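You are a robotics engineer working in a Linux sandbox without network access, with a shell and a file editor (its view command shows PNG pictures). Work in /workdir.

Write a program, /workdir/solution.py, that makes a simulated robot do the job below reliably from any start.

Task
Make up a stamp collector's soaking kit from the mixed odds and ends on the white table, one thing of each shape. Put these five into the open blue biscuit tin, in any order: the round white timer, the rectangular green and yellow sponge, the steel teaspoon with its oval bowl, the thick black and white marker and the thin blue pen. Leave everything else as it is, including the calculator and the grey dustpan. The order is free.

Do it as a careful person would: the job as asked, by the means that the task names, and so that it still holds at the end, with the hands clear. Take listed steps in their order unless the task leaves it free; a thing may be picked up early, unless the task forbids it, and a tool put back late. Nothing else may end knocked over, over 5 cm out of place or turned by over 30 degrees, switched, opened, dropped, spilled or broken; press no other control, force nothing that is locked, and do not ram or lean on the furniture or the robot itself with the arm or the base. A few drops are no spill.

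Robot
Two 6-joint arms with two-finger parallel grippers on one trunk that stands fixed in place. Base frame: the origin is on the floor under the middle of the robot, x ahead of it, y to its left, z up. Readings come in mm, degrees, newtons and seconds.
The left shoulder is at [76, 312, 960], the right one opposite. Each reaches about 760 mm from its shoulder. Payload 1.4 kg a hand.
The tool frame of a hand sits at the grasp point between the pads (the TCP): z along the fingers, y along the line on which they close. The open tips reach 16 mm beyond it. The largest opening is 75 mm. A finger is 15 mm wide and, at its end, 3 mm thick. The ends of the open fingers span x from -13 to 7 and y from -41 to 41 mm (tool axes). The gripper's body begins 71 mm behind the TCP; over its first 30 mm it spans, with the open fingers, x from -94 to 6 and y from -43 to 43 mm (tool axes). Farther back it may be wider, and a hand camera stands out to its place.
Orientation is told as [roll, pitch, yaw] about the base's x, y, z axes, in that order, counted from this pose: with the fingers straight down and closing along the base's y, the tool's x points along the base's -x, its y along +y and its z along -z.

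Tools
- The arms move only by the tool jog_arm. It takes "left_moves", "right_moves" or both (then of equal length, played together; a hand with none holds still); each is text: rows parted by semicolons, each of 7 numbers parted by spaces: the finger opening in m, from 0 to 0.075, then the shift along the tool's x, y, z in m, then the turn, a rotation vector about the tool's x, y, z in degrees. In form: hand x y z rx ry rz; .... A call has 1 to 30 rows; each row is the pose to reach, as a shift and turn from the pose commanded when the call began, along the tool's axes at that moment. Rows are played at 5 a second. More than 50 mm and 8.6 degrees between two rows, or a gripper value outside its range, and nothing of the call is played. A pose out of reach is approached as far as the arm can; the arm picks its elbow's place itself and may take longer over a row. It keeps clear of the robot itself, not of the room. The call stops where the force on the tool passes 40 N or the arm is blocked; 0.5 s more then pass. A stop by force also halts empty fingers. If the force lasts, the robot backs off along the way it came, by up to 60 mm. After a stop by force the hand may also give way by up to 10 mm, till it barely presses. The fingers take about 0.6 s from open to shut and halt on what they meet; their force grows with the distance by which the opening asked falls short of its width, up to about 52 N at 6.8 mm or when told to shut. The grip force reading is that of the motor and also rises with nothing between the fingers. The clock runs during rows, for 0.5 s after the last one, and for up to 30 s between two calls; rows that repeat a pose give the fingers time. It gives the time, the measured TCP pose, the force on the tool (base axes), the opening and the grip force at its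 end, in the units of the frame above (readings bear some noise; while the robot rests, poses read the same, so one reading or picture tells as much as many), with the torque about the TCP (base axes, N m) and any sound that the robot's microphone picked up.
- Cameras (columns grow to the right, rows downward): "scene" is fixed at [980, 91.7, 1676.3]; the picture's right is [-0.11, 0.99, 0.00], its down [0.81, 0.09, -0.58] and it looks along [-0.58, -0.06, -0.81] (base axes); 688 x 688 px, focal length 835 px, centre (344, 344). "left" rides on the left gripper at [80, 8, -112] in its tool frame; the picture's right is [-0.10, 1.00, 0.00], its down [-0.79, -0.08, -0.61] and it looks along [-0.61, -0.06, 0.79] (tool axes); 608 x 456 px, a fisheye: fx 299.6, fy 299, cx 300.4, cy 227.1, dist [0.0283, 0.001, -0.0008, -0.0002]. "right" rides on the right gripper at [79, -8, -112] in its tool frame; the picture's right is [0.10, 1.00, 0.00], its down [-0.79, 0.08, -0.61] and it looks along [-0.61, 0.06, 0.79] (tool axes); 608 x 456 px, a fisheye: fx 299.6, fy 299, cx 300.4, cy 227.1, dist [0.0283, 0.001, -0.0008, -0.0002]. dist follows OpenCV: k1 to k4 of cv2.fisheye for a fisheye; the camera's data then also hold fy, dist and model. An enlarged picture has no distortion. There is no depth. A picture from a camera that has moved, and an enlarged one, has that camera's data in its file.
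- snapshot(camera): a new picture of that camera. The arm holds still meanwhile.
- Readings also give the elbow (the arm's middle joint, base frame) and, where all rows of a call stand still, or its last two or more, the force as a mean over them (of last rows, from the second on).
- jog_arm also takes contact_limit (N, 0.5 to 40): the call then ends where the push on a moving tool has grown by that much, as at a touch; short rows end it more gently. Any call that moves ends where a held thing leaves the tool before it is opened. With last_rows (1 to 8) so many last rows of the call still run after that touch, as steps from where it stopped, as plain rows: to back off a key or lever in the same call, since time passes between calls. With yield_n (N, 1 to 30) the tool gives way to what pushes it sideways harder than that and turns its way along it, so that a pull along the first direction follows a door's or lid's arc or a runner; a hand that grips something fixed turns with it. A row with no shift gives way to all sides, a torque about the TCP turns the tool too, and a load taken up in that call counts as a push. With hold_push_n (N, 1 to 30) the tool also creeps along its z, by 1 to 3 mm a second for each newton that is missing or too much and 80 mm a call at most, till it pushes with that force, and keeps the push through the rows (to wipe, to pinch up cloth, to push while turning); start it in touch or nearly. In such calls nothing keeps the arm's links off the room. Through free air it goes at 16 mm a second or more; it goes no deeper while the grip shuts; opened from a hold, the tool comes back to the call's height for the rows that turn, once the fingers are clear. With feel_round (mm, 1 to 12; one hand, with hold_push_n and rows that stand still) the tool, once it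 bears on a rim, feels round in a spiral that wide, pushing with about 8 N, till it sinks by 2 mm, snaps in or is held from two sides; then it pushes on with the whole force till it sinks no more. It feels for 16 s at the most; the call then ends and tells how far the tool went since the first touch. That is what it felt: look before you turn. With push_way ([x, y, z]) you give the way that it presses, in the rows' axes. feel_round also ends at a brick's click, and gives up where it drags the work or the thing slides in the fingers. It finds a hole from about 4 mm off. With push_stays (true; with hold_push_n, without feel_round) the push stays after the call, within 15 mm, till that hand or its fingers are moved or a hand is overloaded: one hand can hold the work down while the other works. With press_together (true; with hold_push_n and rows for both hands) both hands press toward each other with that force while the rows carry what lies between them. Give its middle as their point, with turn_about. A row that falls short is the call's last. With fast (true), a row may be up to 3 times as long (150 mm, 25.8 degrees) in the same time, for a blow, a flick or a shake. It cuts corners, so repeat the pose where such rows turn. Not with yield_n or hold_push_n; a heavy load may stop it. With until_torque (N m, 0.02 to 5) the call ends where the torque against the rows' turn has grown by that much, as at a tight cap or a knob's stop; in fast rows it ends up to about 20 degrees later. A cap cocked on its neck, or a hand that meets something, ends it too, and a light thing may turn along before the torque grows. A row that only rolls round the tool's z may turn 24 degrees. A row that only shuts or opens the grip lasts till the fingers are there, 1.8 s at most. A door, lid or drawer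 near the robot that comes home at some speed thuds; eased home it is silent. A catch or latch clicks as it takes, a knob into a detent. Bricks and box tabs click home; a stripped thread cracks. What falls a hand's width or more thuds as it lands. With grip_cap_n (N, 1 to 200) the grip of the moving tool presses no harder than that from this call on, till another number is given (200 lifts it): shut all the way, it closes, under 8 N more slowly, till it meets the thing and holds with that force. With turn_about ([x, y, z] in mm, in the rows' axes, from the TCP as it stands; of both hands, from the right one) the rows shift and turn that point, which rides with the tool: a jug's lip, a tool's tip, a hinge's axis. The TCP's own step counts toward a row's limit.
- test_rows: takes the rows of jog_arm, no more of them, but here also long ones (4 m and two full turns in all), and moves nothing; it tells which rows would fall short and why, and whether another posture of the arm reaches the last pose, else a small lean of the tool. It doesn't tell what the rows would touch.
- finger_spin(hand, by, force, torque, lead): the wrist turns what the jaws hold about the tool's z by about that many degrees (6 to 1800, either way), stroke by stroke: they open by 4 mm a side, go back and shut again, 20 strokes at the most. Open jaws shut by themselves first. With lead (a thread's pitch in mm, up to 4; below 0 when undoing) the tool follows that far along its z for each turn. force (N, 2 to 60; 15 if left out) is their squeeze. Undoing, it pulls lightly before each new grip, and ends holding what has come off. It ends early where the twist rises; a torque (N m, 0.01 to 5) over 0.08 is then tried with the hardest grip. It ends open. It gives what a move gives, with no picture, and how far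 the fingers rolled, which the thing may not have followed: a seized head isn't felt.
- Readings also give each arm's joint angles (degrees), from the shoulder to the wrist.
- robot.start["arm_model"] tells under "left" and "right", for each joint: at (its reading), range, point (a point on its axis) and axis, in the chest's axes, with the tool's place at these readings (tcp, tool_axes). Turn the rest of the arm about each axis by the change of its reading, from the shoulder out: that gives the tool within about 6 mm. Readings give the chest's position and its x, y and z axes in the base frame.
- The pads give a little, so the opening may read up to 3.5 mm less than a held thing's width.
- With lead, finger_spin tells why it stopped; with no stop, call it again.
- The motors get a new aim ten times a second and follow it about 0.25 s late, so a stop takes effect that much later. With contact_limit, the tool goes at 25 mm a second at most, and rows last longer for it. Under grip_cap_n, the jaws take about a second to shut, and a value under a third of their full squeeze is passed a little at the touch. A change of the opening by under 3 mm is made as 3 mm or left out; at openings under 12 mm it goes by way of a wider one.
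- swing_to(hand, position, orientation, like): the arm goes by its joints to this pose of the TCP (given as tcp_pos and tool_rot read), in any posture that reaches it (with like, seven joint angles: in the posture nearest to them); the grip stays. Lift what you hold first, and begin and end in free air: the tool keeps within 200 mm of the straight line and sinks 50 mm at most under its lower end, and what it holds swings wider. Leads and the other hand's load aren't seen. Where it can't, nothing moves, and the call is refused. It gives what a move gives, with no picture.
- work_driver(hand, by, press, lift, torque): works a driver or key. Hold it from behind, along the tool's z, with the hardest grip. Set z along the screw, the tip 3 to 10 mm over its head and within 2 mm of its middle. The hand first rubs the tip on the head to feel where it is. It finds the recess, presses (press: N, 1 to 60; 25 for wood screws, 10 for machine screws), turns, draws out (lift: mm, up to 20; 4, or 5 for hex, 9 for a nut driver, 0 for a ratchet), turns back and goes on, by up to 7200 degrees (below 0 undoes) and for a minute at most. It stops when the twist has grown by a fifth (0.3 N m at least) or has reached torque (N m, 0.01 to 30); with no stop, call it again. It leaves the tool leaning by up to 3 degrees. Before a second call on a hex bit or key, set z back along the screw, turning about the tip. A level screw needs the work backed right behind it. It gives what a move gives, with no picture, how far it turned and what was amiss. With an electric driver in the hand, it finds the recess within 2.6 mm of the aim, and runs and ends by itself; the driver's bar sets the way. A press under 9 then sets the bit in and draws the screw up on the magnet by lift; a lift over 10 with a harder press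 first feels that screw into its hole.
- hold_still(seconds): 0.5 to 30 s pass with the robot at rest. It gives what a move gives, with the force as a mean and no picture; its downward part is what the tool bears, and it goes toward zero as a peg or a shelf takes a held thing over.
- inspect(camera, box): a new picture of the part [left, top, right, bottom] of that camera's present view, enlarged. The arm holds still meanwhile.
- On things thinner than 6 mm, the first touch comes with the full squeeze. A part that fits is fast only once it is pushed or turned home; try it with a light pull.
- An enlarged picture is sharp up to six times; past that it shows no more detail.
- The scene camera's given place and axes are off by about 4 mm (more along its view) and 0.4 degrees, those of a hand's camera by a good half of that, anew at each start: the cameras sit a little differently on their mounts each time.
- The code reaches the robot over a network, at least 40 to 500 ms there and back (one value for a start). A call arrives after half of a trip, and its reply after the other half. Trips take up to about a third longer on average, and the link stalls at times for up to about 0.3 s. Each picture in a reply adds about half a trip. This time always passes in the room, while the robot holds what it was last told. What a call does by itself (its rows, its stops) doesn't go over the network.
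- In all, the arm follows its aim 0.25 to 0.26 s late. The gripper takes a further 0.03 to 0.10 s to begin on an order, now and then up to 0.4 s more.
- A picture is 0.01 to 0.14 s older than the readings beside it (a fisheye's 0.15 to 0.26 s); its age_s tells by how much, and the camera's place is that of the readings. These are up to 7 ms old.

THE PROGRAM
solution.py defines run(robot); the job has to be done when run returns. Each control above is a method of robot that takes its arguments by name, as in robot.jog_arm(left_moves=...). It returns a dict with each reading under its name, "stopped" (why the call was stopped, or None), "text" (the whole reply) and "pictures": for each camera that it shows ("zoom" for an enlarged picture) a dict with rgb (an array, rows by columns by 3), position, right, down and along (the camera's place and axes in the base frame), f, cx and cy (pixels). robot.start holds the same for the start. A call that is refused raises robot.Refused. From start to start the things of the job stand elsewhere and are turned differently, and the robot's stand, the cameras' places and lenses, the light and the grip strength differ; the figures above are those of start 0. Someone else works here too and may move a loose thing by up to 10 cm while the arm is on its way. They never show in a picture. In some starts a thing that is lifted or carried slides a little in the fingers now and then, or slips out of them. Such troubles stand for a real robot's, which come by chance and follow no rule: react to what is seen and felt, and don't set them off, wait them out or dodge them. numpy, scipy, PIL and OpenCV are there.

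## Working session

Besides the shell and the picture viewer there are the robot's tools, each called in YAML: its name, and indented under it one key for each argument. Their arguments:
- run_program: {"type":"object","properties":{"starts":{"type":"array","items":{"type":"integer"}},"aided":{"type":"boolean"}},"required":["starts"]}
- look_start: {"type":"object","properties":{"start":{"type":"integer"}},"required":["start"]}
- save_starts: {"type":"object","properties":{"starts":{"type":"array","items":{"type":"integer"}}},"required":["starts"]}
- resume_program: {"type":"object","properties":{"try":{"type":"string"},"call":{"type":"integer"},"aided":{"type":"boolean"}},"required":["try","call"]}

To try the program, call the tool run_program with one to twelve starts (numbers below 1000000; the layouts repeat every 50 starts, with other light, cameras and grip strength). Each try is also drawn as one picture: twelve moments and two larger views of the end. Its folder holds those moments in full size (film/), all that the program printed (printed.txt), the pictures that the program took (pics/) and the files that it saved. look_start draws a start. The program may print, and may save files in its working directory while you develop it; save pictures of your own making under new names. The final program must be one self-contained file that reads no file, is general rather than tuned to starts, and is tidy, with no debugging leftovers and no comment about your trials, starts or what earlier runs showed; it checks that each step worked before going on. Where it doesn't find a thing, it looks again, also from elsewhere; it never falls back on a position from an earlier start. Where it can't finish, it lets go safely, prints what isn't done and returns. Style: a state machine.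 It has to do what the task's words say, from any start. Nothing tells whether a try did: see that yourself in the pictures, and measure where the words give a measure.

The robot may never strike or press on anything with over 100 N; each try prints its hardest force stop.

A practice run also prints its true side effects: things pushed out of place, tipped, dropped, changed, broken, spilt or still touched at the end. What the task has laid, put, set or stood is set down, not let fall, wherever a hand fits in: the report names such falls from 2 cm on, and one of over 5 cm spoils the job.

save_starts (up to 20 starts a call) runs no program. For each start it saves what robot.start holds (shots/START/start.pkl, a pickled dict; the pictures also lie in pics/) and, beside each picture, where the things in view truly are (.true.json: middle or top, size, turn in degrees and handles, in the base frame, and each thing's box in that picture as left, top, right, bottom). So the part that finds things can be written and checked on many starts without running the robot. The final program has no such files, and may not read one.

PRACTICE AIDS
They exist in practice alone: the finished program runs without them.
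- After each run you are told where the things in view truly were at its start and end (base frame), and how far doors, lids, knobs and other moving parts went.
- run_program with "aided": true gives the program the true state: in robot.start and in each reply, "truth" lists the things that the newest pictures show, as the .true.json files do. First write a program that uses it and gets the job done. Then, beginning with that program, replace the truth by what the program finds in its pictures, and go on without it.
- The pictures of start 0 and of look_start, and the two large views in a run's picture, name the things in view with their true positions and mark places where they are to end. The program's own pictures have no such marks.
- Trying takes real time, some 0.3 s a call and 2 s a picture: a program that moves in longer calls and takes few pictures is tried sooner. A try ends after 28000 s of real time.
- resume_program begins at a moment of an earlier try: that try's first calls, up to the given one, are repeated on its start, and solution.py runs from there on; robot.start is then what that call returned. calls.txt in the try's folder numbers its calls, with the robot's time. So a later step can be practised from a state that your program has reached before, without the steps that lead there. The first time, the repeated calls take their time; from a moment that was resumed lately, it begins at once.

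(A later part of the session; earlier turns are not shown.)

```bash
cd /workdir && cat src/f_plan.py
```

```text
# ---------------------------------------------------------------- planning grips and places

@dataclass(frozen=True)
class Handling:
    width: float     # where it is gripped
    gaps: tuple      # the finger gaps between which it is held
    openings: tuple  # of the fingers as they come down around it, the usual one first
    force: float     # of the squeeze, in N
    offsets: tuple   # grip points along its length
    height: float    # of its long axis
    tips: float      # how high above its bottom the fingertips stay
    bank: float      # how far the hand may well lean along its closing line
    edge: float      # how far aside of its long axis it touches the ground when it leans
    spot: tuple      # its place in the tin, away from the shoulder and to the left
    leeway: float    # how far from that place it may well lie

    @property
    def release(self):
        return min(self.width + 13, FULL_OPENING)


FLAT_SPONGE = Handling(62, (20, 68), (75,), 7, (-26, 0, 26), 16, 7, 12, 31, (0, 28), 5)
HANDLING = {
    PEN: Handling(10, (3, 16), (34, 22), 30, (-32, -12, 0, 12, 32), 5, 0, 24, 0, (0, -26), 10),
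    MARKER: Handling(17, (9, 24), (38, 28, 22), 30, (-36, -18, -1, 39), 8.5, 0, 28, 0, (0, -40), 10),  # not on the cap's edge
    SPOON: Handling(5, (1.2, 12), (34, 20), 30, (-26, -2), 8, 0, 12, 8, (0, -50), 10),
    SPONGE: FLAT_SPONGE,
    SPONGE_UPSIDE_DOWN: FLAT_SPONGE,
    SPONGE_ON_EDGE: Handling(30, (8, 36), (60, 46), 7, (-26, 0, 26), 42, 30, 12, 15, (0, 58), 10),
    TIMER: Handling(62, (52, 68), (75,), 30, (0,), 15, 6, 4, 31, (2, 28), 30),
    TIMER_ON_SIDE: Handling(62, (52, 68), (75,), 30, (-14,), 31, 18, 16, 0, (2, 28), 10),
}
HIGHEST_FALL = 44.0
PITCHES = (4, 10, 16, 22, 28, 34, 40, 46)
CORNER_BANK, CORNER_OPENING, CORNER_STANDOFF = 44, 29, 32


class Grip(namedtuple("Grip", "cost side tool held opening standoff")):
    """The hand's pose, the thing's pose in tool axes once it is gripped, and how far the hand comes along its fingers."""

    @property
    def entry(self):
        """The pose to which the hand comes straight down."""
        return shifted(self.tool, -self.standoff * self.tool[:3, 2])


# at: where the thing comes to rest. fall: how far above that it is let go.
Place = namedtuple("Place", "cost tool at fall")
Move = namedtuple("Move", "grip to_tin")


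def solid_pieces(shape):
    """Convex pieces of a thing that a hand or a carried thing could meet."""
    if shape is TIN:
        ring = lathe((TIN_RADIUS + 1, 85))
        return [np.array(pair) for pair in zip(ring, np.roll(ring, 1, axis=0))]
    if shape is PAN:
        wall = wire(np.array([(-153, 121, 3), (10, 121, 45), (61, 121, 45)]), 20.0)
        walls = [wall[i:i + 2] * (1, side, 1) for side in (-1, 1) for i in range(len(wall) - 1)]
        return walls + [mirrored((48, 121, 46), (62, 121, 46)), PAN.parts[1].points]
    if shape is FUNNEL:
        return [lathe((66, 145))]
    if shape is PEN:
        return [rod(5, (-71, 2), (-58, 5), (71, 5))]
    return [part.points for part in shape.parts]


def underside(shape):
    """Points all over the bottom of a thing."""
    length, width, _ = shape.size
    if not shape.period:
        return lathe((width / 2, 0), (width / 3, 0), (width / 6, 0))[::3]
    if shape is SPOON:
        return np.vstack([grid(np.linspace(-70, 20, 12), (-3, 3), (0,)), lathe((14, 2), stretch=1.62, at=46)[::4]])
    return grid(np.linspace(-length / 2, length / 2, 14), np.linspace(-width / 2, width / 2, 2 + width // 12), (0,))


class Relief:
    """The height of everything known around a point."""

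    def __init__(self, world, centre, reach, cell, without=None):
        self.corner, self.cell = np.asarray(centre[:2]) - reach, cell
        self.grown = {0: np.zeros((int(2 * reach / cell),) * 2, np.float32)}
        pieces = [apply(at, piece) for thing, at in world.at.items() if thing is not without
                  for piece in solid_pieces(world.form[thing])]
        for piece in sorted(pieces, key=lambda piece: piece[:, 2].max()):
            cv2.fillConvexPoly(self.grown[0], cv2.convexHull(self.cells(piece)[:, ::-1].copy()), piece[:, 2].max())

    def cells(self, points):
        return np.round((points[..., :2] - self.corner) / self.cell).astype(np.int32)

    def heights(self, points, margin):
        """The height of the highest thing within a margin of each point."""
        if margin not in self.grown:
            self.grown[margin] = cv2.dilate(self.grown[0], disc(round(margin / self.cell)))
        cells = np.clip(self.cells(points), 0, len(self.grown[0]) - 1)
        return self.grown[margin][cells[..., 0], cells[..., 1]]

    def lift(self, points, margin):
        """How far each cloud of points has to rise to pass over everything with a margin."""
        return (self.heights(points, margin) - points[..., 2]).max(-1)


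def reach_cost(slack_left):
    return np.where(slack_left < 0, np.inf, 4 * ramp(slack_left, 26, 0) ** 2)


def held_pose(shape, flip, pitch, offset):
    """Where a thing lies in a hand that grips it at a pitch, facing along it or (flipped) against it."""
    handling = HANDLING[shape]
    rotation = turn("ZY", np.stack(np.broadcast_arrays(flip, -np.asarray(pitch)), -1)) @ FINGERS_DOWN
    position = np.multiply.outer(offset, (1.0, 0, 0)) - rotation @ PAD
    position[..., 2] = handling.tips - (rotation @ fingertips(0).T)[..., 2, :].min(-1)
    return inverse(pose(rotation, position))


def banked(shape, banks):
    """Rolls of a thing about its long axis."""
    axis = shifted(np.eye(4), HANDLING[shape].height * UP)
    return axis @ pose(turn("x", banks), np.zeros(3)) @ inverse(axis)


def grips(world, side, thing):
    """The ways in which a hand can grip a thing, the best first."""
    at, form = world.at[thing], world.form[thing]
    handling = HANDLING[form]
    steps = 1.6 * handling.bank // 4
    spins = (yaw_of(at),) if form.period else bearing(side, at[:3, 3]) + np.arange(-80, 100, 10)
    spin, flip, pitch, offset, bank = grid(spins, (0, 180), PITCHES, handling.offsets, 4 * np.arange(-steps, steps + 1)).T
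    held = held_pose(form, flip, pitch, offset)
    base = np.maximum(world.floor(at[:3, 3]), at[2, 3] - 3)
    leaning = flat_pose(*at[:2, 3], base, spin) @ banked(form, bank)
    tool = leaning @ inverse(held)
    rise = base + handling.tips - apply(tool, fingertips(handling.width))[..., 2].min(-1)
    tool = shifted(tool, leaning[:, :3, 2] * (rise / leaning[:, 2, 2])[:, None])

    cost = reach_cost(world.slack(side, tool)) + 3 * (bank / max(handling.bank, 12)) ** 2 + (offset / 28) ** 2
    cost += ((pitch - 16) / 30) ** 2 + (posture(side, tool)[:, 5] / 110) ** 2
    relief, found = Relief(world, at[:3, 3], 280.0, 1.0, without=thing), []
    for opening, standoff in [(opening, 0) for opening in handling.openings] + [(CORNER_OPENING, CORNER_STANDOFF)]:
        usable = np.flatnonzero(np.isfinite(cost) & ((abs(bank) == CORNER_BANK) | (standoff == 0)))
        hand = hand_points(opening)
        if standoff:  # into a corner the fingers feel their way
            hand = np.vstack([hand - standoff * UP, hand[hand[:, 2] < -standoff]])
        points = apply(tool[usable], hand)
        total = cost[usable] + (handling.openings[0] - opening) / 6 + standoff / 16
        for margin, price in ((0, np.inf), (2, 4.0), (4, 3.0), (7, 1.5), (12, 0.7)):
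            total += np.where(relief.lift(points, margin) > 1 - margin / 2, price, 0.0)
        found += [Grip(c, side, tool[i], held[i], opening, standoff) for c, i in zip(total, usable) if np.isfinite(c)]
    return sorted(found, key=lambda grip: grip.cost)


def best_place(world, side, shape, held, poses, banks, cost, relief, opening):
    """Picks among level poses of a thing on a floor, with the hand's banks and the costs so far, and lifts it clear."""
    below = apply(poses, underside(shape))
    floor = poses[0, 2, 3]
    support = np.maximum(relief.heights(below, 0), floor)
    rest = (support - below[..., 2]).max(-1)
    lift = np.maximum(rest, relief.lift(below, 4))
    uneven = (support < support.max(-1, keepdims=True) - 4).mean(-1)
    cost = cost + rest / 25 + uneven * (30 if shape is TIMER else 2) + 1.2 * (relief.lift(below, 9) > lift + 20)
    settled = np.percentile(support, 30, axis=-1) - floor
    settled *= shape.size[1] > 40  # narrow things may roll off what is below them
    lift += HANDLING[shape].edge * abs(np.sin(np.radians(banks)))
    tool = shifted(poses, lift[:, None] * UP) @ banked(shape, banks) @ inverse(held)
    above = shifted(tool, (80 - lift[:, None]) * UP)
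    cost += reach_cost(np.minimum(world.slack(side, tool), world.slack(side, above) + 10))
    chosen = np.argsort(cost + (lift - settled) / 8)[:4000]
    poses, tool, cost, lift, settled = (values[chosen] for values in (poses, tool, cost, lift, settled))

    points = apply(tool, hand_points(opening))
    extra = np.maximum(np.maximum(relief.lift(points, 5), floor - 2 - points[..., 2].min(-1)), 0)
    fall = lift + extra - settled
    cost += fall / 10 + np.maximum(fall - 12, 0) / 2 + 1.5 * (relief.lift(points, 10) > extra + 10)
    cost[fall > HIGHEST_FALL] = np.inf
    i = np.argmin(cost)
    return Place(cost[i], shifted(tool[i], extra[i] * UP), shifted(poses[i], settled[i] * UP), fall[i])


def facing(held):
    """The turn about z from a held thing's length to the way that the hand points."""
    return yaw_of(inverse(held) @ pose(FINGERS_DOWN, np.zeros(3)))


def place_in_tin(world, side, shape, held, relief):
    handling, centre = HANDLING[shape], world.at[TIN][:3, 3]
    tin = flat_pose(*centre[:2], TABLE + TIN_FLOOR, bearing(side, centre))
    steps = np.arange(-66, 67, 4)
    x, y, swing, lean = grid(steps, steps, (-40, -24, -12, 0, 12, 24, 40), (0, 0.4, 0.7, 1)).T
    poses = flat_pose(x, y, 0.0, swing - facing(held))
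    outward = -np.sign(np.sum(poses[:, :2, 1] * poses[:, :2, 3], axis=1))
    banks = -outward * lean * handling.bank
    inside = np.linalg.norm(apply(poses, underside(shape))[..., :2], axis=-1).max(-1) < TIN_RADIUS - 4
    cost = np.hypot(x - handling.spot[0], y - handling.spot[1]) / handling.leeway
    cost += abs(swing) / (16 if shape.period else 60) + 0.8 * lean
    return best_place(world, side, shape, held, tin @ poses[inside], banks[inside], cost[inside], relief, handling.release)


def place_for_relay(world, side, shape, held, relief):
    """A place on the bare table from which the right hand can take a thing on to the tin."""
    centre = world.at[TIN][:3, 3]
    x, y, heading = grid(np.arange(320, 600, 12), np.arange(-320, 120, 14), np.arange(-180, 180, 12)).T
    poses = flat_pose(x, y, TABLE, heading)
    bare = cv2.distanceTransform(np.pad(world.bare[1:-1, 1:-1], 1).astype(np.uint8), cv2.DIST_L2, 3) * MAP_CELL
    cells = np.round((apply(poses, underside(shape)[::3])[..., :2] - WORK_AREA[0]) / MAP_CELL).astype(int)
    room = bare[np.clip(cells[..., 0], 0, len(bare) - 1), np.clip(cells[..., 1], 0, bare.shape[1] - 1)].min(-1)
    poses, room = poses[room > 10], room[room > 10]
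    if not len(poses):
        return Place(np.inf, None, None, 0.0)
    pitch = np.clip((np.linalg.norm(centre[:2] - SHOULDERS["right"][:2]) - 440) / 4.5, 16, 42)
    onward = []
    for flip in (0, 180):
        tool = poses @ inverse(held_pose(shape, flip, pitch, 0.0))
        crowded = relief.lift(apply(tool, hand_points(FULL_OPENING)[::4]), 14) > 0
        onward.append(reach_cost(world.slack("right", tool) - 10) + (posture("right", tool)[:, 5] / 70) ** 2 + 6 * crowded)
    cost = np.min(onward, axis=0) + 5 * ramp(room, 50, 10) ** 2 + (posture(side, poses @ inverse(held))[:, 5] / 110) ** 2
    cost += 2.5 * (shape is MARKER) * poses[:, 1, 0] ** 2  # lying along the table's near edge, it could roll over it
    return best_place(world, side, shape, held, poses, np.zeros(len(poses)), cost, relief, FULL_OPENING)


def plan_place(world, side, thing, held, to_tin):
    reach, cell, planner = (280.0, 1.0, place_in_tin) if to_tin else (460.0, 2.0, place_for_relay)
    return planner(world, side, world.form[thing], held, Relief(world, world.at[TIN][:3, 3], reach, cell, without=thing))


def plan_move(world, thing, tin_allowed, relay_allowed):
    """The grip to use next, and whether it takes the thing to the tin or only to a relay place."""
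    options = {side: grips(world, side, thing) for side in SHOULDERS}
    best, best_cost, tried = None, np.inf, set()
    for grip in options["right"] if tin_allowed else ():
        kind = np.round(grip.held[[0, 0, 2], [2, 3, 3]] if world.form[thing].period else abs(grip.held[0, 2:3]), 2)
        if tuple(kind) not in tried and grip.cost < best_cost:
            tried.add(tuple(kind))
            cost = grip.cost + plan_place(world, "right", thing, grip.held, True).cost
            if cost < best_cost:
                best, best_cost = Move(grip, True), cost
    best_cost = best.grip.cost - 3 if best else np.inf
    for grip in options["left"][:4] + options["right"][:3] if relay_allowed else ():
        if grip.cost < best_cost:
            cost = grip.cost + plan_place(world, grip.side, thing, grip.held, False).cost / 4
            if cost < best_cost:
                best, best_cost = Move(grip, False), cost
    return best
```

```bash
cd /workdir && cat src/e_world.py
```

```text
# ---------------------------------------------------------------- keeping track of the table

KIT = (SPOON, PEN, SPONGE, MARKER, TIMER)
LANDMARKS = (TIN, SPONGE, TIMER, MARKER, PEN, PAN, SPOON)  # the surest first
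SHAPES = (FUNNEL, *LANDMARKS)
MOUTH = TIN.parts[0].points
TIN_RADIUS, TIN_FLOOR, PAN_FLOOR = 95.0, 4.0, 3.5
MAP_CELL = 4.0

# Standard deviations of twists (three angles, three shifts).
ERROR_AT_START = {"left": (3.5, 3.5, 3, 5, 5, 5), "right": (3.5, 3.5, 3, 5, 5, 5), "scene": (0.4, 0.4, 0.4, 5, 5, 7)}
ERROR_PER_ROW = np.array([0.3, 0.3, 0.25, 1.2, 1.2, 1.2])
SIGHTING_NOISE = np.array([0.4, 0.4, 0.4, 0.6, 0.6, 0.8])
NEWLY_FOUND = np.array([1.0, 1.0, 30, 40, 40, 1.2])
SEARCH_SPREAD = np.array([1.5, 1.5, 20, 20, 20, 1.5])
JUST_LAID = np.array([3.0, 3.0, 8, 8, 8, 2.5])
JOSTLED = np.array([0.0, 0.0, 2, 8, 8, 0])
ON_A_HEAP = np.array([5.0, 5.0, 20, 20, 20, 6.0])
CERTAIN = 0.8  # a match that needs no closer look

# A picture with the told pose of what carries its camera, the camera's pose on that, and the camera's way to take one.
Shot = namedtuple("Shot", "camera view told mount take")


def square(at, reach):
    """The corners of an area around a pose."""
    return at[:2, 3] + [[-reach], [reach]]


def spin_range(shape, middle=0.0, reach=180.0):
    """The turns about z at which a shape is looked for."""
    if not shape.period:
        return [middle]
    reach = min(reach, shape.period / 2)
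    return middle + np.arange(-np.floor(reach / 6), np.floor(reach / 6) + 1) * 6


class World:
    """A Kalman filter over the things' poses and the errors of the arms' readings and of the scene camera.

    An arm's error is a twist of its hand, in axes that turn with the arm.
    """

    def __init__(self):
        self.at = {}
        self.form = {thing: thing for thing in SHAPES}  # the way up that each thing lies
        self.touched = set()                            # the things that may have tipped over or fallen
        self.error = {camera: np.zeros(6) for camera in ERROR_AT_START}
        self.slot = {key: slice(6 * i, 6 * i + 6) for i, key in enumerate((*SHAPES, *self.error))}
        self.covariance = np.zeros((6 * len(self.slot),) * 2)
        for camera, spread in ERROR_AT_START.items():
            self.loosen(camera, spread)
        self.map_size = np.ceil((WORK_AREA[1] - WORK_AREA[0]) / MAP_CELL).astype(int)
        self.bare = np.zeros(self.map_size, bool)

    def loosen(self, key, spread):
        self.covariance[self.slot[key], self.slot[key]] += np.diag(np.square(spread))

    def put(self, thing, at, spread):
        self.at[thing] = at
        self.covariance[self.slot[thing], :] = self.covariance[:, self.slot[thing]] = 0.0
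        self.loosen(thing, spread)

    def in_tin(self, point):
        return TIN in self.at and np.linalg.norm(point[:2] - self.at[TIN][:2, 3]) < TIN_RADIUS

    def packed(self, thing):
        return thing in KIT and thing in self.at and self.in_tin(self.at[thing][:3, 3])

    def contents(self):
        return [thing for thing in KIT if self.packed(thing)]

    def floor(self, point):
        """The height of what a thing of the kit would lie on at a point."""
        if self.in_tin(point):
            return TABLE + TIN_FLOOR
        if PAN in self.at:
            x, y, _ = apply(inverse(self.at[PAN]), point[None])[0]
            if -153 < x < 62 and abs(y) < 122:
                return TABLE + PAN_FLOOR * ramp(x, -153, -125)
        return TABLE

    # -- readings and true poses

    @staticmethod
    def error_axes(camera, told):
        if camera == "scene":
            return np.eye(6)
        return np.kron(np.eye(2), turn("z", bearing(camera, apply(told, WRIST)[..., 0, :])))

    def corrected(self, camera, told):
        """The true pose of a hand or of the scene camera."""
        return nudged(told, self.error_axes(camera, told) @ self.error[camera])

    def as_read(self, side, tool):
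        """The reading at which a hand truly has a pose."""
        told = tool
        for _ in range(2):
            told = nudged(tool, -self.error_axes(side, told) @ self.error[side])
        return told

    def slack(self, side, tool):
        return slack(side, self.as_read(side, tool))

    # -- the filter

    def sensitivity(self, shot, thing):
        """How the state moves the pose at which a thing appears in a shot."""
        carried = np.eye(6)
        carried[3:, :3] = np.radians(np.cross(np.eye(3), self.at[thing][:3, 3] - shot.told[:3, 3]).T)
        rows = np.zeros((6, len(self.covariance)))
        rows[:, self.slot[thing]] = np.eye(6)
        rows[:, self.slot[shot.camera]] = -carried @ self.error_axes(shot.camera, shot.told)
        return rows

    def absorb(self, shot, thing, sighting, gate=np.inf):
        """Updates the state by a sighting, unless it is too unlikely."""
        q, rows = np.linalg.qr(sighting.rows)
        surprise = q.T @ sighting.gaps - rows @ twist_between(sighting.pose, self.at[thing])
        model = rows @ self.sensitivity(shot, thing)
        expected = model @ self.covariance @ model.T + rows * SIGHTING_NOISE ** 2 @ rows.T + np.eye(len(rows))
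        if surprise @ np.linalg.solve(expected, surprise) > gate:
            return False
        gain = np.linalg.solve(expected, model @ self.covariance).T
        step = gain @ surprise
        self.covariance -= gain @ expected @ gain.T
        for key in self.at:
            self.at[key] = nudged(self.at[key], step[self.slot[key]])
        for key in self.error:
            self.error[key] += step[self.slot[key]]
        return True

    def relocate(self, shot, thing, form, sighting):
        """Starts afresh with a thing that is new or has been moved; what is in the tin goes with the tin."""
        position = sighting.pose[:3, 3]
        if thing is TIN and TIN in self.at:
            shift = (position - self.at[TIN][:3, 3]) * [1, 1, 0]
            for content in self.contents():
                self.put(content, shifted(self.at[content], shift), JUST_LAID)
        if thing in KIT and self.in_tin(position):
            self.put(thing, sighting.pose, ON_A_HEAP)
        else:
            height = self.floor(position) if thing in KIT else TABLE
            self.put(thing, flat_pose(*position[:2], height, yaw_of(sighting.pose)), NEWLY_FOUND)
        self.form[thing] = form
        self.absorb(shot, thing, sighting)

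    # -- finding things in a shot

    def view_of(self, shot):
        return shot.view.seen_from(self.corrected(shot.camera, shot.told) @ shot.mount)

    def view_toward(self, shot, thing):
        """The view with what stands in front of a known thing masked out."""
        view = self.view_of(shot)
        distance = np.linalg.norm(self.at[thing][:3, 3] - view.eye)
        if self.packed(thing):
            view.open *= view.cover(apply(self.at[TIN], MOUTH), 1)
        for other in {TIN, TIMER, SPONGE} & set(self.at) - {thing}:
            nested = TIN in (thing, other) and (self.packed(thing) or self.packed(other))
            if not nested and np.linalg.norm(self.at[other][:3, 3] - view.eye) < distance:
                view.block(self.form[other].points(self.at[other]), 2)
        return view

    def guesses(self, shot, view, thing, reversible):
        """Likely apparent poses of a known thing, each with the spread that is left about it."""
        at, form, model = self.at[thing], self.form[thing], self.sensitivity(shot, thing)
        doubt = model @ self.covariance @ model.T + np.diag(SIGHTING_NOISE ** 2)
        ray = at[:3, 3] - view.eye
        level = np.c_[np.zeros((3, 2)), [0, 0, 1], np.eye(3, 2) * [[1], [1], [0]], np.r_[-ray[:2] / ray[2], 0]]
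        level = level if form.period else level[:2]
        expected = level @ doubt @ level.T
        gain = np.linalg.solve(expected + 2 * np.eye(len(level)), level @ doubt).T
        spread = 2 * np.sqrt(np.diag(doubt))
        yield at, spread
        if reversible and form in (PEN, MARKER):
            yield at @ flat_pose(2 * form.parts[0].points[:, 0].mean(), 0.0, 0.0, 180), spread
        reach = 3 * np.sqrt(np.diag(expected)[:2, None].T) + 8
        for found in candidates(view, form, at[:2, 3] + [[-1], [1]] * reach, at[2, 3],
                                spin_range(form, yaw_of(at), 1.5 * spread[2]))[:2]:
            offset = np.r_[found[:2, 3] - at[:2, 3], wrapped(yaw_of(found) - yaw_of(at))]
            yield nudged(at, gain @ offset[:len(level)]), spread

    def hangs(self, shot, thing, lift):
        """Whether a thing appears lifted by about some height, rather than where it lay."""
        view, at, form = self.view_toward(shot, thing), self.at[thing], self.form[thing]
        guesses = shifted(at, grid((-6, 6), (-6, 6), (0, lift)))
        best = max((fit(view, form, guess, ON_A_HEAP) for guess in guesses), key=lambda s: s.merit)
        return best.beats(0.8 * form.sure) and best.pose[2, 3] - at[2, 3] > 0.55 * lift

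    def track(self, shot, thing, may_have_moved):
        """Looks for a thing near where it should be, and tells whether it is there."""
        view, at, form = self.view_toward(shot, thing), self.at[thing], self.form[thing]
        border = np.vstack([outline.points for outline in outlines(form, at, view.eye, 6.0)])
        if view.read(view.open, view.project(border)[None]).mean() < 0.25 or view.pixel_size(at[:3, 3]) > 2.2:
            return False
        guesses = self.guesses(shot, view, thing, may_have_moved)
        best = max((fit(view, form, *guess) for guess in guesses), key=lambda s: s.merit)
        if best.beats(0.8 * form.sure) and self.absorb(shot, thing, best, gate=35.0):
            return True
        if not best.beats(max(form.sure, 0.65)):
            return False
        self.loosen(shot.camera, ERROR_AT_START[shot.camera])  # it may be the camera that has moved
        if may_have_moved:
            self.relocate(shot, thing, form, best)
        return may_have_moved

    def hunches(self, shot, thing, forms, area, inside, margin):
        """The likeliest forms and sightings of a thing all over an area, inside the tin or outside it."""
        view = self.view_of(shot)
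        if inside:
            view.open *= view.cover(apply(self.at[TIN], MOUTH), 1)
        for other, at in self.at.items():
            nested = (other is TIN and inside) or (thing is TIN and self.packed(other))
            see_into = other is PAN and thing is not SPOON  # the pan's bright edges look like a spoon's handle
            if other is not thing and not nested and not see_into:
                for part in self.form[other].parts:
                    view.block(apply(at, part.points), 1)
        found, spread = [], ON_A_HEAP if inside else SEARCH_SPREAD
        for form in forms:
            for at in candidates(view, form, area, TABLE + inside * TIN_FLOOR, spin_range(form))[:6]:
                if thing in KIT:
                    at = shifted(at, (self.floor(at[:3, 3]) - at[2, 3]) * UP)
                sighting = fit(view, form, fit(view, form, at, spread).pose, spread)
                where = sighting.pose[:3, 3]
                in_place = thing not in KIT or self.in_tin(where) == inside
                clear = view.pixel_size(where) < 2.0 and view.shows(form.parts[0].points, sighting.pose) > 0.3
                if in_place and clear and sighting.beats(form.sure + margin):
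                    found.append((form, sighting))
        return sorted(found, key=lambda item: 0.7 * item[0].sure - item[1].merit)

    def search(self, shot, thing, area, inside):
        """Looks for a thing inside or outside the tin, enlarging what is doubtful. Tells whether it was found."""
        unlikely = self.packed(thing) and not inside if thing in KIT else thing in self.at
        margin = 0.15 * unlikely
        forms = (thing, *OTHER_FORMS.get(thing, ())) if thing in self.touched else (thing,)
        for form, sighting in self.hunches(shot, thing, forms, area, inside, margin - 0.17)[:3]:
            source = shot
            if thing in KIT and sighting.match < CERTAIN + margin:
                source = shot.take(self.view_of(shot).box_around(form.points(sighting.pose)), shot.view.white)
                closer = self.hunches(source, thing, (form,), square(sighting.pose, 25), inside, margin)
                sighting = closer[0][1] if closer else None
            if sighting and sighting.beats(form.sure + margin):
                self.relocate(source, thing, form, sighting)
                return True
        return False

    def observe(self, shot, on_table=(), in_tin=()):
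        """Updates the known things by a shot and searches it for the named ones. Gives those that it shows."""
        named = (*on_table, *in_tin)
        seen = {thing for thing in LANDMARKS if thing in self.at and self.track(shot, thing, thing in named)}
        for thing in SHAPES:
            searches = []
            if thing in on_table and (thing not in seen or self.packed(thing)):
                if thing in self.at and not self.packed(thing):
                    searches.append((square(self.at[thing], 110), False))
                searches.append((WORK_AREA, False))
            if thing in in_tin and thing not in seen and TIN in self.at:
                searches.append((square(self.at[TIN], TIN_RADIUS), True))
            if any(self.search(shot, thing, area, inside) for area, inside in searches):
                seen.add(thing)
        if len(seen) >= 2 and TIN in self.at:
            self.note_bare_table(self.view_of(shot))
        return seen

    def take_away(self, thing):
        """Forgets where a thing lay. The gap that it made in the bare table closes."""
        cells = np.round((self.form[thing].points(self.at.pop(thing))[:, :2] - WORK_AREA[0]) / MAP_CELL)
        bare = self.bare.astype(np.uint8)
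        footprint = cv2.fillConvexPoly(np.zeros_like(bare), cv2.convexHull(cells[:, ::-1].astype(np.int32)), 1)
        self.bare |= (cv2.dilate(footprint, disc(5)) & cv2.morphologyEx(bare, cv2.MORPH_CLOSE, disc(8))) > 0

    def note_bare_table(self, view):
        spots = WORK_AREA[0] + MAP_CELL * grid(*map(range, self.map_size))
        points = np.c_[spots, np.full(len(spots), TABLE)].reshape(*self.map_size, 3)
        near = np.linalg.norm(points - view.eye, axis=2) < min(2.0 * view.picture["f"], 2.5 * (view.eye[2] - TABLE))
        light = near & (view.read(view.cues["table"][0] * view.open, view.project(points)) > 0.7)
        _, patches = cv2.connectedComponents(cv2.erode(light.astype(np.uint8), np.ones((3, 3))))
        beside_tin = np.linalg.norm(points[..., :2] - self.at[TIN][:2, 3], axis=2) < TIN_RADIUS + 50
        table = np.isin(patches, patches[beside_tin & (patches > 0)])
        self.bare |= cv2.dilate(table.astype(np.uint8), np.ones((3, 3))) > 0


def take_picture(robot, camera, box=None):
    if box:
        return robot.inspect(camera=camera, box=box)["pictures"]["zoom"]
    return robot.snapshot(camera=camera)["pictures"][camera]


class SceneCamera:
    def __init__(self, robot, world):
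        self.robot, self.world = robot, world

    def shot(self, box=None, white=None, picture=None):
        view = View(picture or take_picture(self.robot, "scene", box), white)
        return Shot("scene", view, view.camera, np.eye(4), self.shot)

    def look(self, on_table=(), in_tin=(), picture=None):
        return self.world.observe(self.shot(picture=picture), on_table, in_tin)
```

```bash
cd /workdir && cat src/c_vision.py; cat debug.py; cat brief.sh
```

```text
# ---------------------------------------------------------------- seeing

SHADED_CUES = ("light", "grey", "mouth", "finger")  # parts that may be lighter or darker than what is behind them


def disc(radius):
    """A round mask for growing and shrinking regions."""
    span = np.arange(-int(radius), int(radius) + 1)
    return (np.hypot(span[:, None], span) <= int(radius) + 0.5).astype(np.uint8)


class View:
    """A picture, the pose of its camera, and maps of how well each pixel suits each colour cue."""

    def __init__(self, picture, white=None):
        self.picture = picture
        u, _, vt = np.linalg.svd(np.c_[picture["right"], picture["down"], picture["along"]])
        self.camera = pose(u @ vt, picture["position"])
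        rgb = cv2.GaussianBlur(picture["rgb"].astype(np.float32), (0, 0), 0.7)
        level = rgb.sum(2)
        self.open = cv2.erode((cv2.blur(level, (5, 5)) > 24).astype(np.float32), np.ones((5, 5)))
        self.white = np.median(rgb[level > np.percentile(level, 65)], axis=0) if white is None else white
        self.rgb = rgb / self.white
        self.cues = self.colour_cues()

    @property
    def eye(self):
        return self.camera[:3, 3]

    def seen_from(self, camera):
        """The same picture for another camera pose, with a mask of its own."""
        other = copy(self)
        other.camera, other.open = camera, self.open.copy()
        return other

    def colour_cues(self):
        """For each cue, the maps that tell the inside of a part from what lies around it."""
        red, green, blue = cv2.split(np.log((self.rgb + 0.06) / 1.06))
        light = (red + green + blue) / 3
        plain = ramp(np.maximum(abs(blue - green), abs(red - green)), 0.4, 0.2)
        pixel = self.pixel_size(np.r_[self.eye[:2], TABLE])
        contrast = cv2.morphologyEx(light, cv2.MORPH_GRADIENT, disc(1))
        busy = cv2.morphologyEx(ramp(contrast, 0.11, 0.24), cv2.MORPH_CLOSE, disc(np.clip(3.5 / pixel, 1, 15)))
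        steel = cv2.erode(busy, disc(1))
        blueness = ramp(np.minimum(blue - green, (blue - red) / 2), 0.1, 0.36)
        tray = 2 * ramp(light, -0.1, -0.7)
        inside = {
            "blue": blueness,
            "green": ramp(green - np.maximum(red, blue), 0.05, 0.3),
            "yellow": ramp(np.minimum(red, green) - blue, 0.15, 0.55),
            "teal": ramp(np.minimum(green, blue) - red, 0.15, 0.45) * ramp(blue - green, 0.35, 0.22),
            "dark": ramp(light, -0.75, -1.25) * plain,
            "tray": tray * plain * ramp(light, -2.4, -2.0),
            "steel": steel,
            "light": ramp(light, -0.6, -0.3) * plain,
            "grey": ramp(light, -0.25, -0.5) * plain,
            "mouth": 1 - blueness,
            "finger": ramp(light, -0.7, -1.2),
            "table": ramp(light, -0.42, -0.3) * plain * (1 - busy),
        }
        outside = {**inside, **dict.fromkeys(SHADED_CUES, red), "dark": light, "tray": tray,
                   "steel": np.maximum(steel, 1 - ramp(light, -0.85, -0.65) * plain)}
        return {cue: (inside[cue], outside[cue]) for cue in inside}

    def pixel_size(self, point):
        return np.linalg.norm(point - self.eye) / self.picture["f"]

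    def project(self, points):
        p = self.picture
        q = (points - self.eye) @ self.camera[:3, :3]
        if p.get("model") == "fisheye":
            radius = np.hypot(q[..., 0], q[..., 1]) + 1e-9
            angle = np.minimum(np.arctan2(radius, q[..., 2]), 1.6)
            scale = angle * (1 + sum(k * angle ** (2 * i + 2) for i, k in enumerate(p["dist"]))) / radius
        else:
            scale = 1 / np.maximum(q[..., 2], 1e-3)
        return np.stack([p["cx"] - 0.5 + p["f"] * scale * q[..., 0],
                         p["cy"] - 0.5 + p.get("fy", p["f"]) * scale * q[..., 1]], -1).astype(np.float32)

    def box_around(self, points):
        """A square of the picture that shows points with a margin."""
        pixels, size = self.project(points), np.array(self.open.shape[::-1])
        side = np.clip(1.5 * np.ptp(pixels, axis=0).max(), size.max() / 5, size.min())
        corner = np.clip((pixels.min(0) + pixels.max(0) - side) / 2, 0, size - side)
        return [int(value) for value in (*corner, *(corner + side))]

    def cover(self, points, margin):
        """The pixels that a convex body takes up."""
        hull = cv2.convexHull(np.clip(self.project(points), -5000, 5000).astype(np.int32))
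        mask = cv2.fillConvexPoly(np.zeros_like(self.open), hull, 1.0)
        return cv2.polylines(mask, [hull], True, 1.0, 2 * margin)

    def shows(self, points, at):
        """The share of a thing's points that nothing masks."""
        return self.read(self.open, self.project(apply(at, points))[None]).mean()

    def block(self, points, margin=3):
        self.open *= 1 - self.cover(points, margin)

    @staticmethod
    def read(image, pixels):
        return cv2.remap(image, pixels, None, cv2.INTER_LINEAR)


Outline = namedtuple("Outline", "part points normals")


class Sighting(namedtuple("Sighting", "pose rows gaps match shown")):
    """A fitted pose, its linearised edge gaps, how well its outline matches and how much of that is in view."""

    @property
    def merit(self):
        return self.match * min(self.shown, 0.5 + 0.3 * self.shown)

    def beats(self, level):
        """Whether the match passes a level, which rises when little of the outline is in view."""
        return self.shown > 0.22 and self.match > level + max(0.5 - self.shown, 0.0)


def edge_strength(cue, own, other, inner, outer):
    """How much the step from the inner to the outer samples of a cue's two maps looks like a part's border."""
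    if cue in SHADED_CUES:
        step = abs(other[inner] - other[outer])
        return own[inner] * step / (step + 0.08)
    if cue == "dark":
        return own[inner] * ramp(other[outer] - other[inner], 0.05, 0.4)
    return np.clip(own[inner] - other[outer], 0, 1)


def outlines(shape, at, eye, spacing):
    """Points on the visible border of each part, with outward normals square to the line of sight."""
    clouds = [apply(at, part.points) for part in shape.parts]
    ahead = unit(np.vstack(clouds).mean(0) - eye)
    across = unit(np.cross(ahead, [0.31, 0.83, 0.47]))
    axes = np.c_[across, np.cross(ahead, across), ahead]
    depth = np.linalg.norm(clouds[0].mean(0) - eye)

    def flatten(points):
        q = (points - eye) @ axes
        return (depth * q[:, :2] / np.maximum(q[:, 2:], 1.0)).astype(np.float32)

    order = np.argsort([np.linalg.norm(cloud.mean(0) - eye) for cloud in clouds])
    found, nearer = [], []
    for i in order:
        flat = flatten(clouds[i])
        loop = cv2.convexHull(flat, returnPoints=False).ravel()
        corners = clouds[i][np.r_[loop, loop[0]]]
        run = np.r_[0, np.cumsum(np.linalg.norm(np.diff(flat[np.r_[loop, loop[0]]], axis=0), axis=1))]
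        count = int(np.clip(run[-1] / spacing, 8, 300 / spacing))
        along = (np.arange(count) + 0.5) * run[-1] / count
        points = np.stack([np.interp(along, run, corners[:, k]) for k in range(3)], 1)
        side = np.searchsorted(run, along) - 1
        normals = unit(np.cross(corners[side + 1] - corners[side], points - eye))
        normals *= np.sign(np.sum(normals * (points - clouds[i].mean(0))))
        keep = np.ones(count, bool)
        for hull in nearer:
            keep &= [cv2.pointPolygonTest(hull, tuple(p), True) < 0 for p in flatten(points - 1.5 * normals).tolist()]
        nearer.append(flat[loop])
        if keep.sum() >= 3:
            part = shape.parts[i]._replace(weight=shape.parts[i].weight * min(2 * keep.mean(), 1.0))
            found.append(Outline(part, points[keep], normals[keep]))
    return found


def candidates(view, shape, area, base, yaws):
    """The level poses on a surface at height base whose outline suits the picture, the best first."""
    cell = max(2.0, shape.size[1] / 45)
    pad = int(1.3 * shape.size[0] / 2 / cell + shape.size[2] / cell) + 6
    height = base + shape.parts[0].points[:, 2].mean()
    tiles = np.ceil((area[1] - area[0]) / np.clip(4000 * cell / shape.size[2], 130, 400)).astype(int)
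    extent = (area[1] - area[0]) / tiles
    nx, ny = np.ceil(extent / cell).astype(int)
    found = []
    for corner in area[0] + grid(range(tiles[0]), range(tiles[1])) * extent:
        middle = corner + extent / 2
        spots = corner + cell * grid(range(-pad, nx + pad), range(-pad, ny + pad))
        pixels = view.project(np.c_[spots, np.full(len(spots), height)]).reshape(nx + 2 * pad, ny + 2 * pad, 2)
        seen = view.read(view.open, pixels) > 0.99
        if not seen.any():
            continue
        maps = {part.cue: [np.where(seen, view.read(image, pixels), np.nan) for image in view.cues[part.cue]]
                for part in shape.parts}

        def windows(points):
            spot = view.eye[:2] + (points[:, :2] - view.eye[:2]) * (view.eye[2] - height) / (view.eye[2] - points[:, 2:])
            cells = np.clip(np.round((spot - middle) / cell).astype(int) + pad, 0, 2 * pad)
            return [np.s_[i:i + nx, j:j + ny] for i, j in cells]

        best, best_yaw = np.zeros((nx, ny), np.float32), np.zeros((nx, ny))
        for yaw in yaws:
            score, weights = np.zeros((nx, ny), np.float32), 0.0
            for part, points, normals in outlines(shape, flat_pose(*middle, base, yaw), view.eye, 9.0):
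                inset = min(2.5 * cell, 0.35 * np.ptp(part.points[:, 1]))
                total = np.zeros((nx, ny), np.float32)
                for i, o in zip(windows(points - inset * normals), windows(points + 2.2 * cell * normals)):
                    total += np.fmax(edge_strength(part.cue, *maps[part.cue], i, o), 0)
                score += part.weight * np.sqrt(total / len(points))
                weights += part.weight
            score /= weights
            best_yaw[score > best] = yaw
            best = np.maximum(best, score)
        peaks = np.argwhere((best == cv2.dilate(best, np.ones((11, 11)))) & (best > 0.35))
        found += [(best[i, j], flat_pose(*(corner + cell * np.array([i, j])), base, best_yaw[i, j])) for i, j in peaks]
    return [at for _, at in sorted(found, key=lambda item: -item[0])]


def edges(view, outline, reach):
    """For each outline point: how far outward the border lies, how clear it is, and whether it is in view."""
    part, points, normals = outline
    step = max(0.5 * view.pixel_size(points.mean(0)), 0.35)
    half = int(np.ceil(reach / step)) + 5
    offsets = step * np.arange(-half, half + 1)
    pixels = view.project(points[:, None] + offsets[:, None] * normals[:, None])
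    own, other, rgb, seen = (view.read(image, pixels) for image in (*view.cues[part.cue], view.rgb, view.open))
    strength = edge_strength(part.cue, own, other, np.s_[:, :-6], np.s_[:, 6:])
    strength *= np.minimum(seen[:, :-6], seen[:, 6:]) > 0.99
    slope = np.linalg.norm(rgb[:, 4:-2] - rgb[:, 2:-4], axis=2)
    offsets = offsets[3:-3]
    peak = np.argmax(strength * np.exp(-0.3 * (offsets / reach) ** 2), 1)
    slope *= abs(offsets - offsets[peak, None]) < 4.5 * step
    crest = np.maximum(slope - 0.7 * slope.max(1, keepdims=True), 0) + 1e-12
    return (crest @ offsets / crest.sum(1), strength[np.arange(len(points)), peak],
            seen[:, half - 3:half + 4].min(1) > 0.99)


def fit(view, shape, guess, spread):
    """Moves a pose until the shape's outline lies on the picture's edges; spread is the prior of its twist."""
    at = guess
    pixel = view.pixel_size(guess[:3, 3])
    noise = max(0.6 * pixel, 0.5)
    for reach in (16.0, 12.0)[:int(shape.size[1] // 90)] + (9.0, 7.0, 5.0, 4.0, 3.0, 2.5, 2.5):
        rows, gaps, match, weights, shown = [], [], 0.0, 1e-9, []
        for outline in outlines(shape, at, view.eye, 3.0):
            part, points, normals = outline
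            gap, strength, seen = edges(view, outline, max(min(reach, 0.6 * np.ptp(part.points[:, 1])), 1.5 * pixel))
            trust = ramp(strength, 0.2, 0.55) * seen
            root = np.sqrt(part.weight * trust / (1 + (gap / max(reach / 2.5, noise)) ** 2))
            rows.append(root[:, None] * np.c_[np.radians(np.cross(points - at[:3, 3], normals)), normals])
            gaps.append(root * gap)
            match += part.weight * np.sqrt(np.sum(trust * ramp(abs(gap), 2 * noise + 1, noise + 0.5)) * seen.mean() / len(gap))
            weights += part.weight * seen.mean()
            shown += list(seen)
        if not rows:
            return Sighting(at, np.zeros((0, 6)), np.zeros(0), 0.0, 0.0)
        rows, gaps = np.vstack(rows) / (2.5 * noise), np.concatenate(gaps) / (2.5 * noise)
        prior = np.diag(1 / np.square(spread))
        move = np.linalg.solve(rows.T @ rows + prior, rows.T @ gaps + prior @ twist_between(at, guess))
        at = nudged(at, move)
    return Sighting(at, rows, gaps - rows @ move, (match / weights) ** 2, float(np.mean(shown)))




# ================= development wrapper (not part of the final program)
import time as _time, traceback as _tb, pickle as _pk
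np.set_printoptions(suppress=True, linewidth=200, precision=1)
_out = None; _job = None; _truth = {}; _n = [0]; _shots = []
def _log(*a): print(*a, file=_out, flush=True)
_NAMES={'biscuit tin':TIN,'kitchen timer':TIMER,'sponge':SPONGE,'marker pen':MARKER,'pen':PEN,'teaspoon':SPOON}
class _Robot:
    def __init__(s, r): s.r = r; s.start = r.start; s.Refused = r.Refused
    def __getattr__(s, name):
        def call(**kw):
            rep = getattr(s.r, name)(**kw); _n[0] += 1
            for t in rep.get('truth') or []:
                if t['name'] in _NAMES and 'centre' in t: _truth[_NAMES[t['name']]] = t
            s.last = rep
            if rep.get('stopped'): _log('   STOP', rep['stopped'], '|', rep['text'][:400].replace('\n',' '))
            elif 'sound' in rep.get('text','') or 'heard' in rep.get('text',''): _log('   SOUND', [l for l in rep['text'].split('\n') if 'sound' in l or 'heard' in l])
            return rep
        return call
def _wrap(cls, name, after=None, before=None):
    f = getattr(cls, name)
    def g(self, *a, **k):
        m = before(self, *a, **k) if before else None
        r = f(self, *a, **k)
        if after: after(self, r, m, *a, **k)
        return r
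    setattr(cls, name, g)
for _s in State:
    if _s is not State.DONE:
        _wrap(Job, _s.name.lower(), before=lambda j, _s=_s: _log(f'[{_n[0]}] {_s.name} {j.thing.name if j.thing else ""}'))
def _desc(side, tool): return 'xyz %s post %s slack %.0f' % (tool[:3,3].round(), posture(side, tool)[3:].round(), _job.world.slack(side, tool))
_wrap(Job, 'choose', after=lambda j, r, m: _log('   grip', j.thing.name, j.chosen_grip.side, 'cost %.1f' % j.chosen_grip.cost, j.goals[0].name, _desc(j.arm.side, j.chosen_grip.tool), 'bank %.0f open %.0f standoff %.0f' % (np.degrees(np.arcsin(j.chosen_grip.tool[2,1])), j.chosen_grip.opening, j.chosen_grip.standoff)) if r is State.APPROACH else None)
def _after_carry(j, r, m):
    if r is State.SET_DOWN:
        c=j.world.at[TIN][:3,3]; q=apply(inverse(flat_pose(*c[:2],754,bearing('right',c))),j.place.at[None,:3,3])[0]
        _log('   place cost %.1f fall %.0f' % (j.place.cost, j.place.fall), q.round() if j.goals[0] is Goal.TIN else j.goals[0].name, _desc(j.arm.side, j.place.tool))
_wrap(Job, 'carry', after=_after_carry)
_steps = []
def _after_lower(a, r, m, goal, over, *up):
    d = twist_between(goal, a.tool)
    _log('   lower', ' '.join(_steps), '-> left %.1f' % r, 'lat(tool)', goal[:3,:3].T @ np.r_[d[3:5],0], 'rot', goal[:3,:3].T @ d[:3], 'F', a.robot.last.get(a.side+'_force'), 'at', a.tool[:3,3].round())
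_wrap(Arm, 'lower', after=_after_lower, before=lambda a, *r: _steps.clear())
_wrap(Arm, 'glide', before=lambda a, tool, *r: a.tool[2,3], after=lambda a, r, m, tool, *x: _steps.append('%.0f/%.0f' % (m - a.tool[2,3], m - tool[2,3])))
_wrap(Arm, 'set_fingers', after=lambda a, r, m, o, **k: _log('   fingers', o, '->', a.gap, 'force', a.robot.last.get(a.side+'_finger_force'), 'moved', twist_between(m, a.tool)[3:]), before=lambda a, *r, **k: a.tool)
_fits = []
_fit0 = fit
def fit(view, shape, guess, spread):
    s = _fit0(view, shape, guess, spread); _fits.append((shape, s.match, s.shown)); return s
def _after_load(a, r, m, view):
    _log('   held', twist_between(m, a.held), 'match %.2f shown %.2f' % max((f[1:] for f in _fits), key=lambda f: f[0]*min(f[1],.7)), 'n', len(_fits), 'gap', a.gap)
_wrap(Arm, 'find_load', before=lambda a, v: (_fits.clear(), a.held.copy())[1], after=_after_load)
def _before_obs(w, shot, wanted=(), inside=()):
    _fits.clear()
    arm = _job.arms.get(shot.camera) if _job else None
    _shots.append(dict(camera=shot.camera, picture=shot.view.picture, told=shot.told, mount=shot.mount, open=shot.view.open > .5, wanted=[s.name for s in wanted], inside=[s.name for s in inside],
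        at={k.name: v.copy() for k, v in w.at.items()}, error={k: v.copy() for k, v in w.error.items()}, cov=w.covariance.copy(), bare=w.bare.copy(),
        form={k.name: ((k,) + OTHER_FORMS.get(k, ())).index(v) for k, v in w.form.items()}, touched=[k.name for k in w.touched], load=arm.load.name if arm and arm.load else None, held=arm.held if arm else None, gap=arm.gap if arm else None, truth={k.name: v for k, v in _truth.items()}))
def _after_obs(w, seen, m, shot, wanted=(), inside=()):
    best = {}
    for s, mt, sh in _fits: best[s] = max(best.get(s, (0, 0)), (mt, sh), key=lambda f: f[0]*min(f[1],.7))
    _log('   look#%d' % (len(_shots)-1), shot.camera, ' '.join(('+' if s in [w.form[x] for x in seen] else '-') + s.name[:4] + ('' if s in SHAPES else '*') + '%.2f/%.1f' % b for s, b in best.items()), 'err', w.error[shot.camera], 'TRUE tin %s' % _truth[TIN]['centre'] if TIN in _truth else '')
    v = w.view_of(shot); im = v.picture['rgb'].copy(); im[v.open < .5] //= 2
    arm = _job.arms.get(shot.camera)
    todo = [(w.form[s], at, (0,255,0) if s in seen else (255,0,0)) for s, at in w.at.items()] + ([(arm.load, arm.tool @ arm.held, (255,255,0))] if arm and arm.load else [])
    for s, at, col in todo:
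        for o in outlines(s, at, v.eye, 3.0):
            for x, y in np.clip(v.project(o.points), -9, 2000): cv2.circle(im, (int(round(x)), int(round(y))), 0, col, -1)
    cv2.putText(im, str(len(_shots)-1), (4, 20), 0, .7, (255,255,0), 2)
    cv2.imwrite('look%03d.jpg' % (len(_shots)-1), im[..., ::-1], [1, 92])
_wrap(World, 'relocate', before=lambda w, shot, shape, form, g: _log('   reloc', shape.name + ('' if form is shape else ' FORM%s' % (form.size,)), g.pose[:3,3].round(), 'was', w.at[shape][:3,3].round() if shape in w.at else None, '%.2f/%.1f' % (g.match, g.shown), 'zoom' if 'model' not in shot.view.picture and shot.view.picture['f'] != _job.robot.start['pictures']['scene']['f'] else ''))
def _after_hangs(w, r, m, shot, thing, lift):
    _log('   hangs', r, 'lift %.0f' % lift, 'at z %.0f' % w.at[thing][2,3], ' '.join('%.2f/%.1f' % f[1:] for f in _fits), 'TRUE %s' % _truth[thing]['centre'] if thing in _truth else '')
    cv2.imwrite('hang%03d.jpg' % _n[0], shot.view.picture['rgb'][..., ::-1], [1, 92])
_wrap(World, 'hangs', before=lambda *a: _fits.clear(), after=_after_hangs)
_wrap(World, 'observe', before=_before_obs, after=_after_obs)
_print = print
def run(robot):
    global _out, _job, print
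    _out = open('out.txt', 'w'); _truth.clear(); _shots.clear(); _n[0] = 0; t0 = _time.process_time()
    def print(*a, **k):
        _print(*a, **k)
        if 'file' not in k: _print('!!', *a, file=_out, flush=True)
    _job = None
    try:
        _job = Job(_Robot(robot)); _job.run()
    except Exception:
        print(_tb.format_exc()[-1200:])
    _log('cpu %.0f s, calls %d' % (_time.process_time() - t0, _n[0]))
    _pk.dump(_shots, open('shots.pkl', 'wb'))
#!/bin/bash
# brief.sh run [from-pattern] : compact log
grep -v "fingers [1-9]" /workdir/runs/$1/out.txt | sed 's/ err \[.*//; s/ lat(tool).*F / F /; s/  */ /g' | cut -c1-170
```

```bash
cd /workdir && cp -r src src_bak_032 && awk 'length > 120 {print FILENAME":"FNR": "length": "$0}' src/[a-z]_*.py; python3 -m pyflakes --version 2>&1 | head -1; python3 -m pycodestyle --version 2>&1 | head -1; cat patch.py; ls src
```

```text
src/b_shapes.py:69: 124:     Part(mirrored((-70, 1.5, 2), (-67, 3.9, 2), (-58, 4.3, 3.3), (21, 1.6, 11.5)), "steel", 1.0)), (140, 29, 14), 360, 0.58)
src/b_shapes.py:72: 126:     Part(mirrored((64, 10.7, 36), (64, 10.7, 50), (182, 10.7, 44), (182, 10.7, 57)), "tray", 0.3)), (380, 245, 64), 360, 0.42)
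src/c_vision.py:185: 121:             spot = view.eye[:2] + (points[:, :2] - view.eye[:2]) * (view.eye[2] - height) / (view.eye[2] - points[:, 2:])
src/c_vision.py:240: 127:             match += part.weight * np.sqrt(np.sum(trust * ramp(abs(gap), 2 * noise + 1, noise + 0.5)) * seen.mean() / len(gap))
src/d_body.py:38: 123:     rims = [wire(np.array([(-94, -43, z), (7, -43, z), (7, 43, z), (-94, 43, z), (-94, -43, z)]), 9.0) for z in (-62, -84)]
src/d_body.py:57: 127:         offset += np.linalg.solve(normals.T * weights @ normals + 0.06 * np.eye(3), normals.T * weights @ gaps - 0.06 * offset)
src/f_plan.py:25: 126:     MARKER: Handling(17, (9, 24), (38, 28, 22), 30, (-36, -18, -1, 39), 8.5, 0, 28, 0, (0, -40), 10),  # not on the cap's edge
src/f_plan.py:39: 122:     """The hand's pose, the thing's pose in tool axes once it is gripped, and how far the hand comes along its fingers."""
src/f_plan.py:129: 122:     spin, flip, pitch, offset, bank = grid(spins, (0, 180), PITCHES, handling.offsets, 4 * np.arange(-steps, steps + 1)).T
src/f_plan.py:196: 123:     return best_place(world, side, shape, held, tin @ poses[inside], banks[inside], cost[inside], relief, handling.release)
src/f_plan.py:215: 123:         onward.append(reach_cost(world.slack("right", tool) - 10) + (posture("right", tool)[:, 5] / 70) ** 2 + 6 * crowded)
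src/f_plan.py:216: 121:     cost = np.min(onward, axis=0) + 5 * ramp(room, 50, 10) ** 2 + (posture(side, poses @ inverse(held))[:, 5] / 110) ** 2
src/f_plan.py:223: 121:     return planner(world, side, world.form[thing], held, Relief(world, world.at[TIN][:3, 3], reach, cell, without=thing))
src/g_arm.py:95: 121:             postures[:, 1] -= np.clip(3 - slack(self.side, tool_in(self.side, postures)), 0, 15) * (postures[:, 1] > 350)
src/g_arm.py:144: 121:         """Comes down to a pose in steps, and by overrun beyond it, until it touches. Gives its height above the pose."""
src/h_job.py:205: 124:         """Takes a thing out of a corner: the fingers go in lengthwise, deeper as they narrow, and come out the same way."""
src/h_job.py:290: 122:         """Draws back and looks whether the thing lies where it was laid. If it isn't in the tin, it is sought outside."""
python3.13: No module named pyflakes
python3.13: No module named pycodestyle
def sub(path, old, new):
    path='/workdir/src/'+path
    s=open(path).read(); assert s.count(old)==1,(path,old,s.count(old)); open(path,'w').write(s.replace(old,new))
a_geom.py
b_shapes.py
c_vision.py
d_body.py
e_world.py
f_plan.py
g_arm.py
h_job.py
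```

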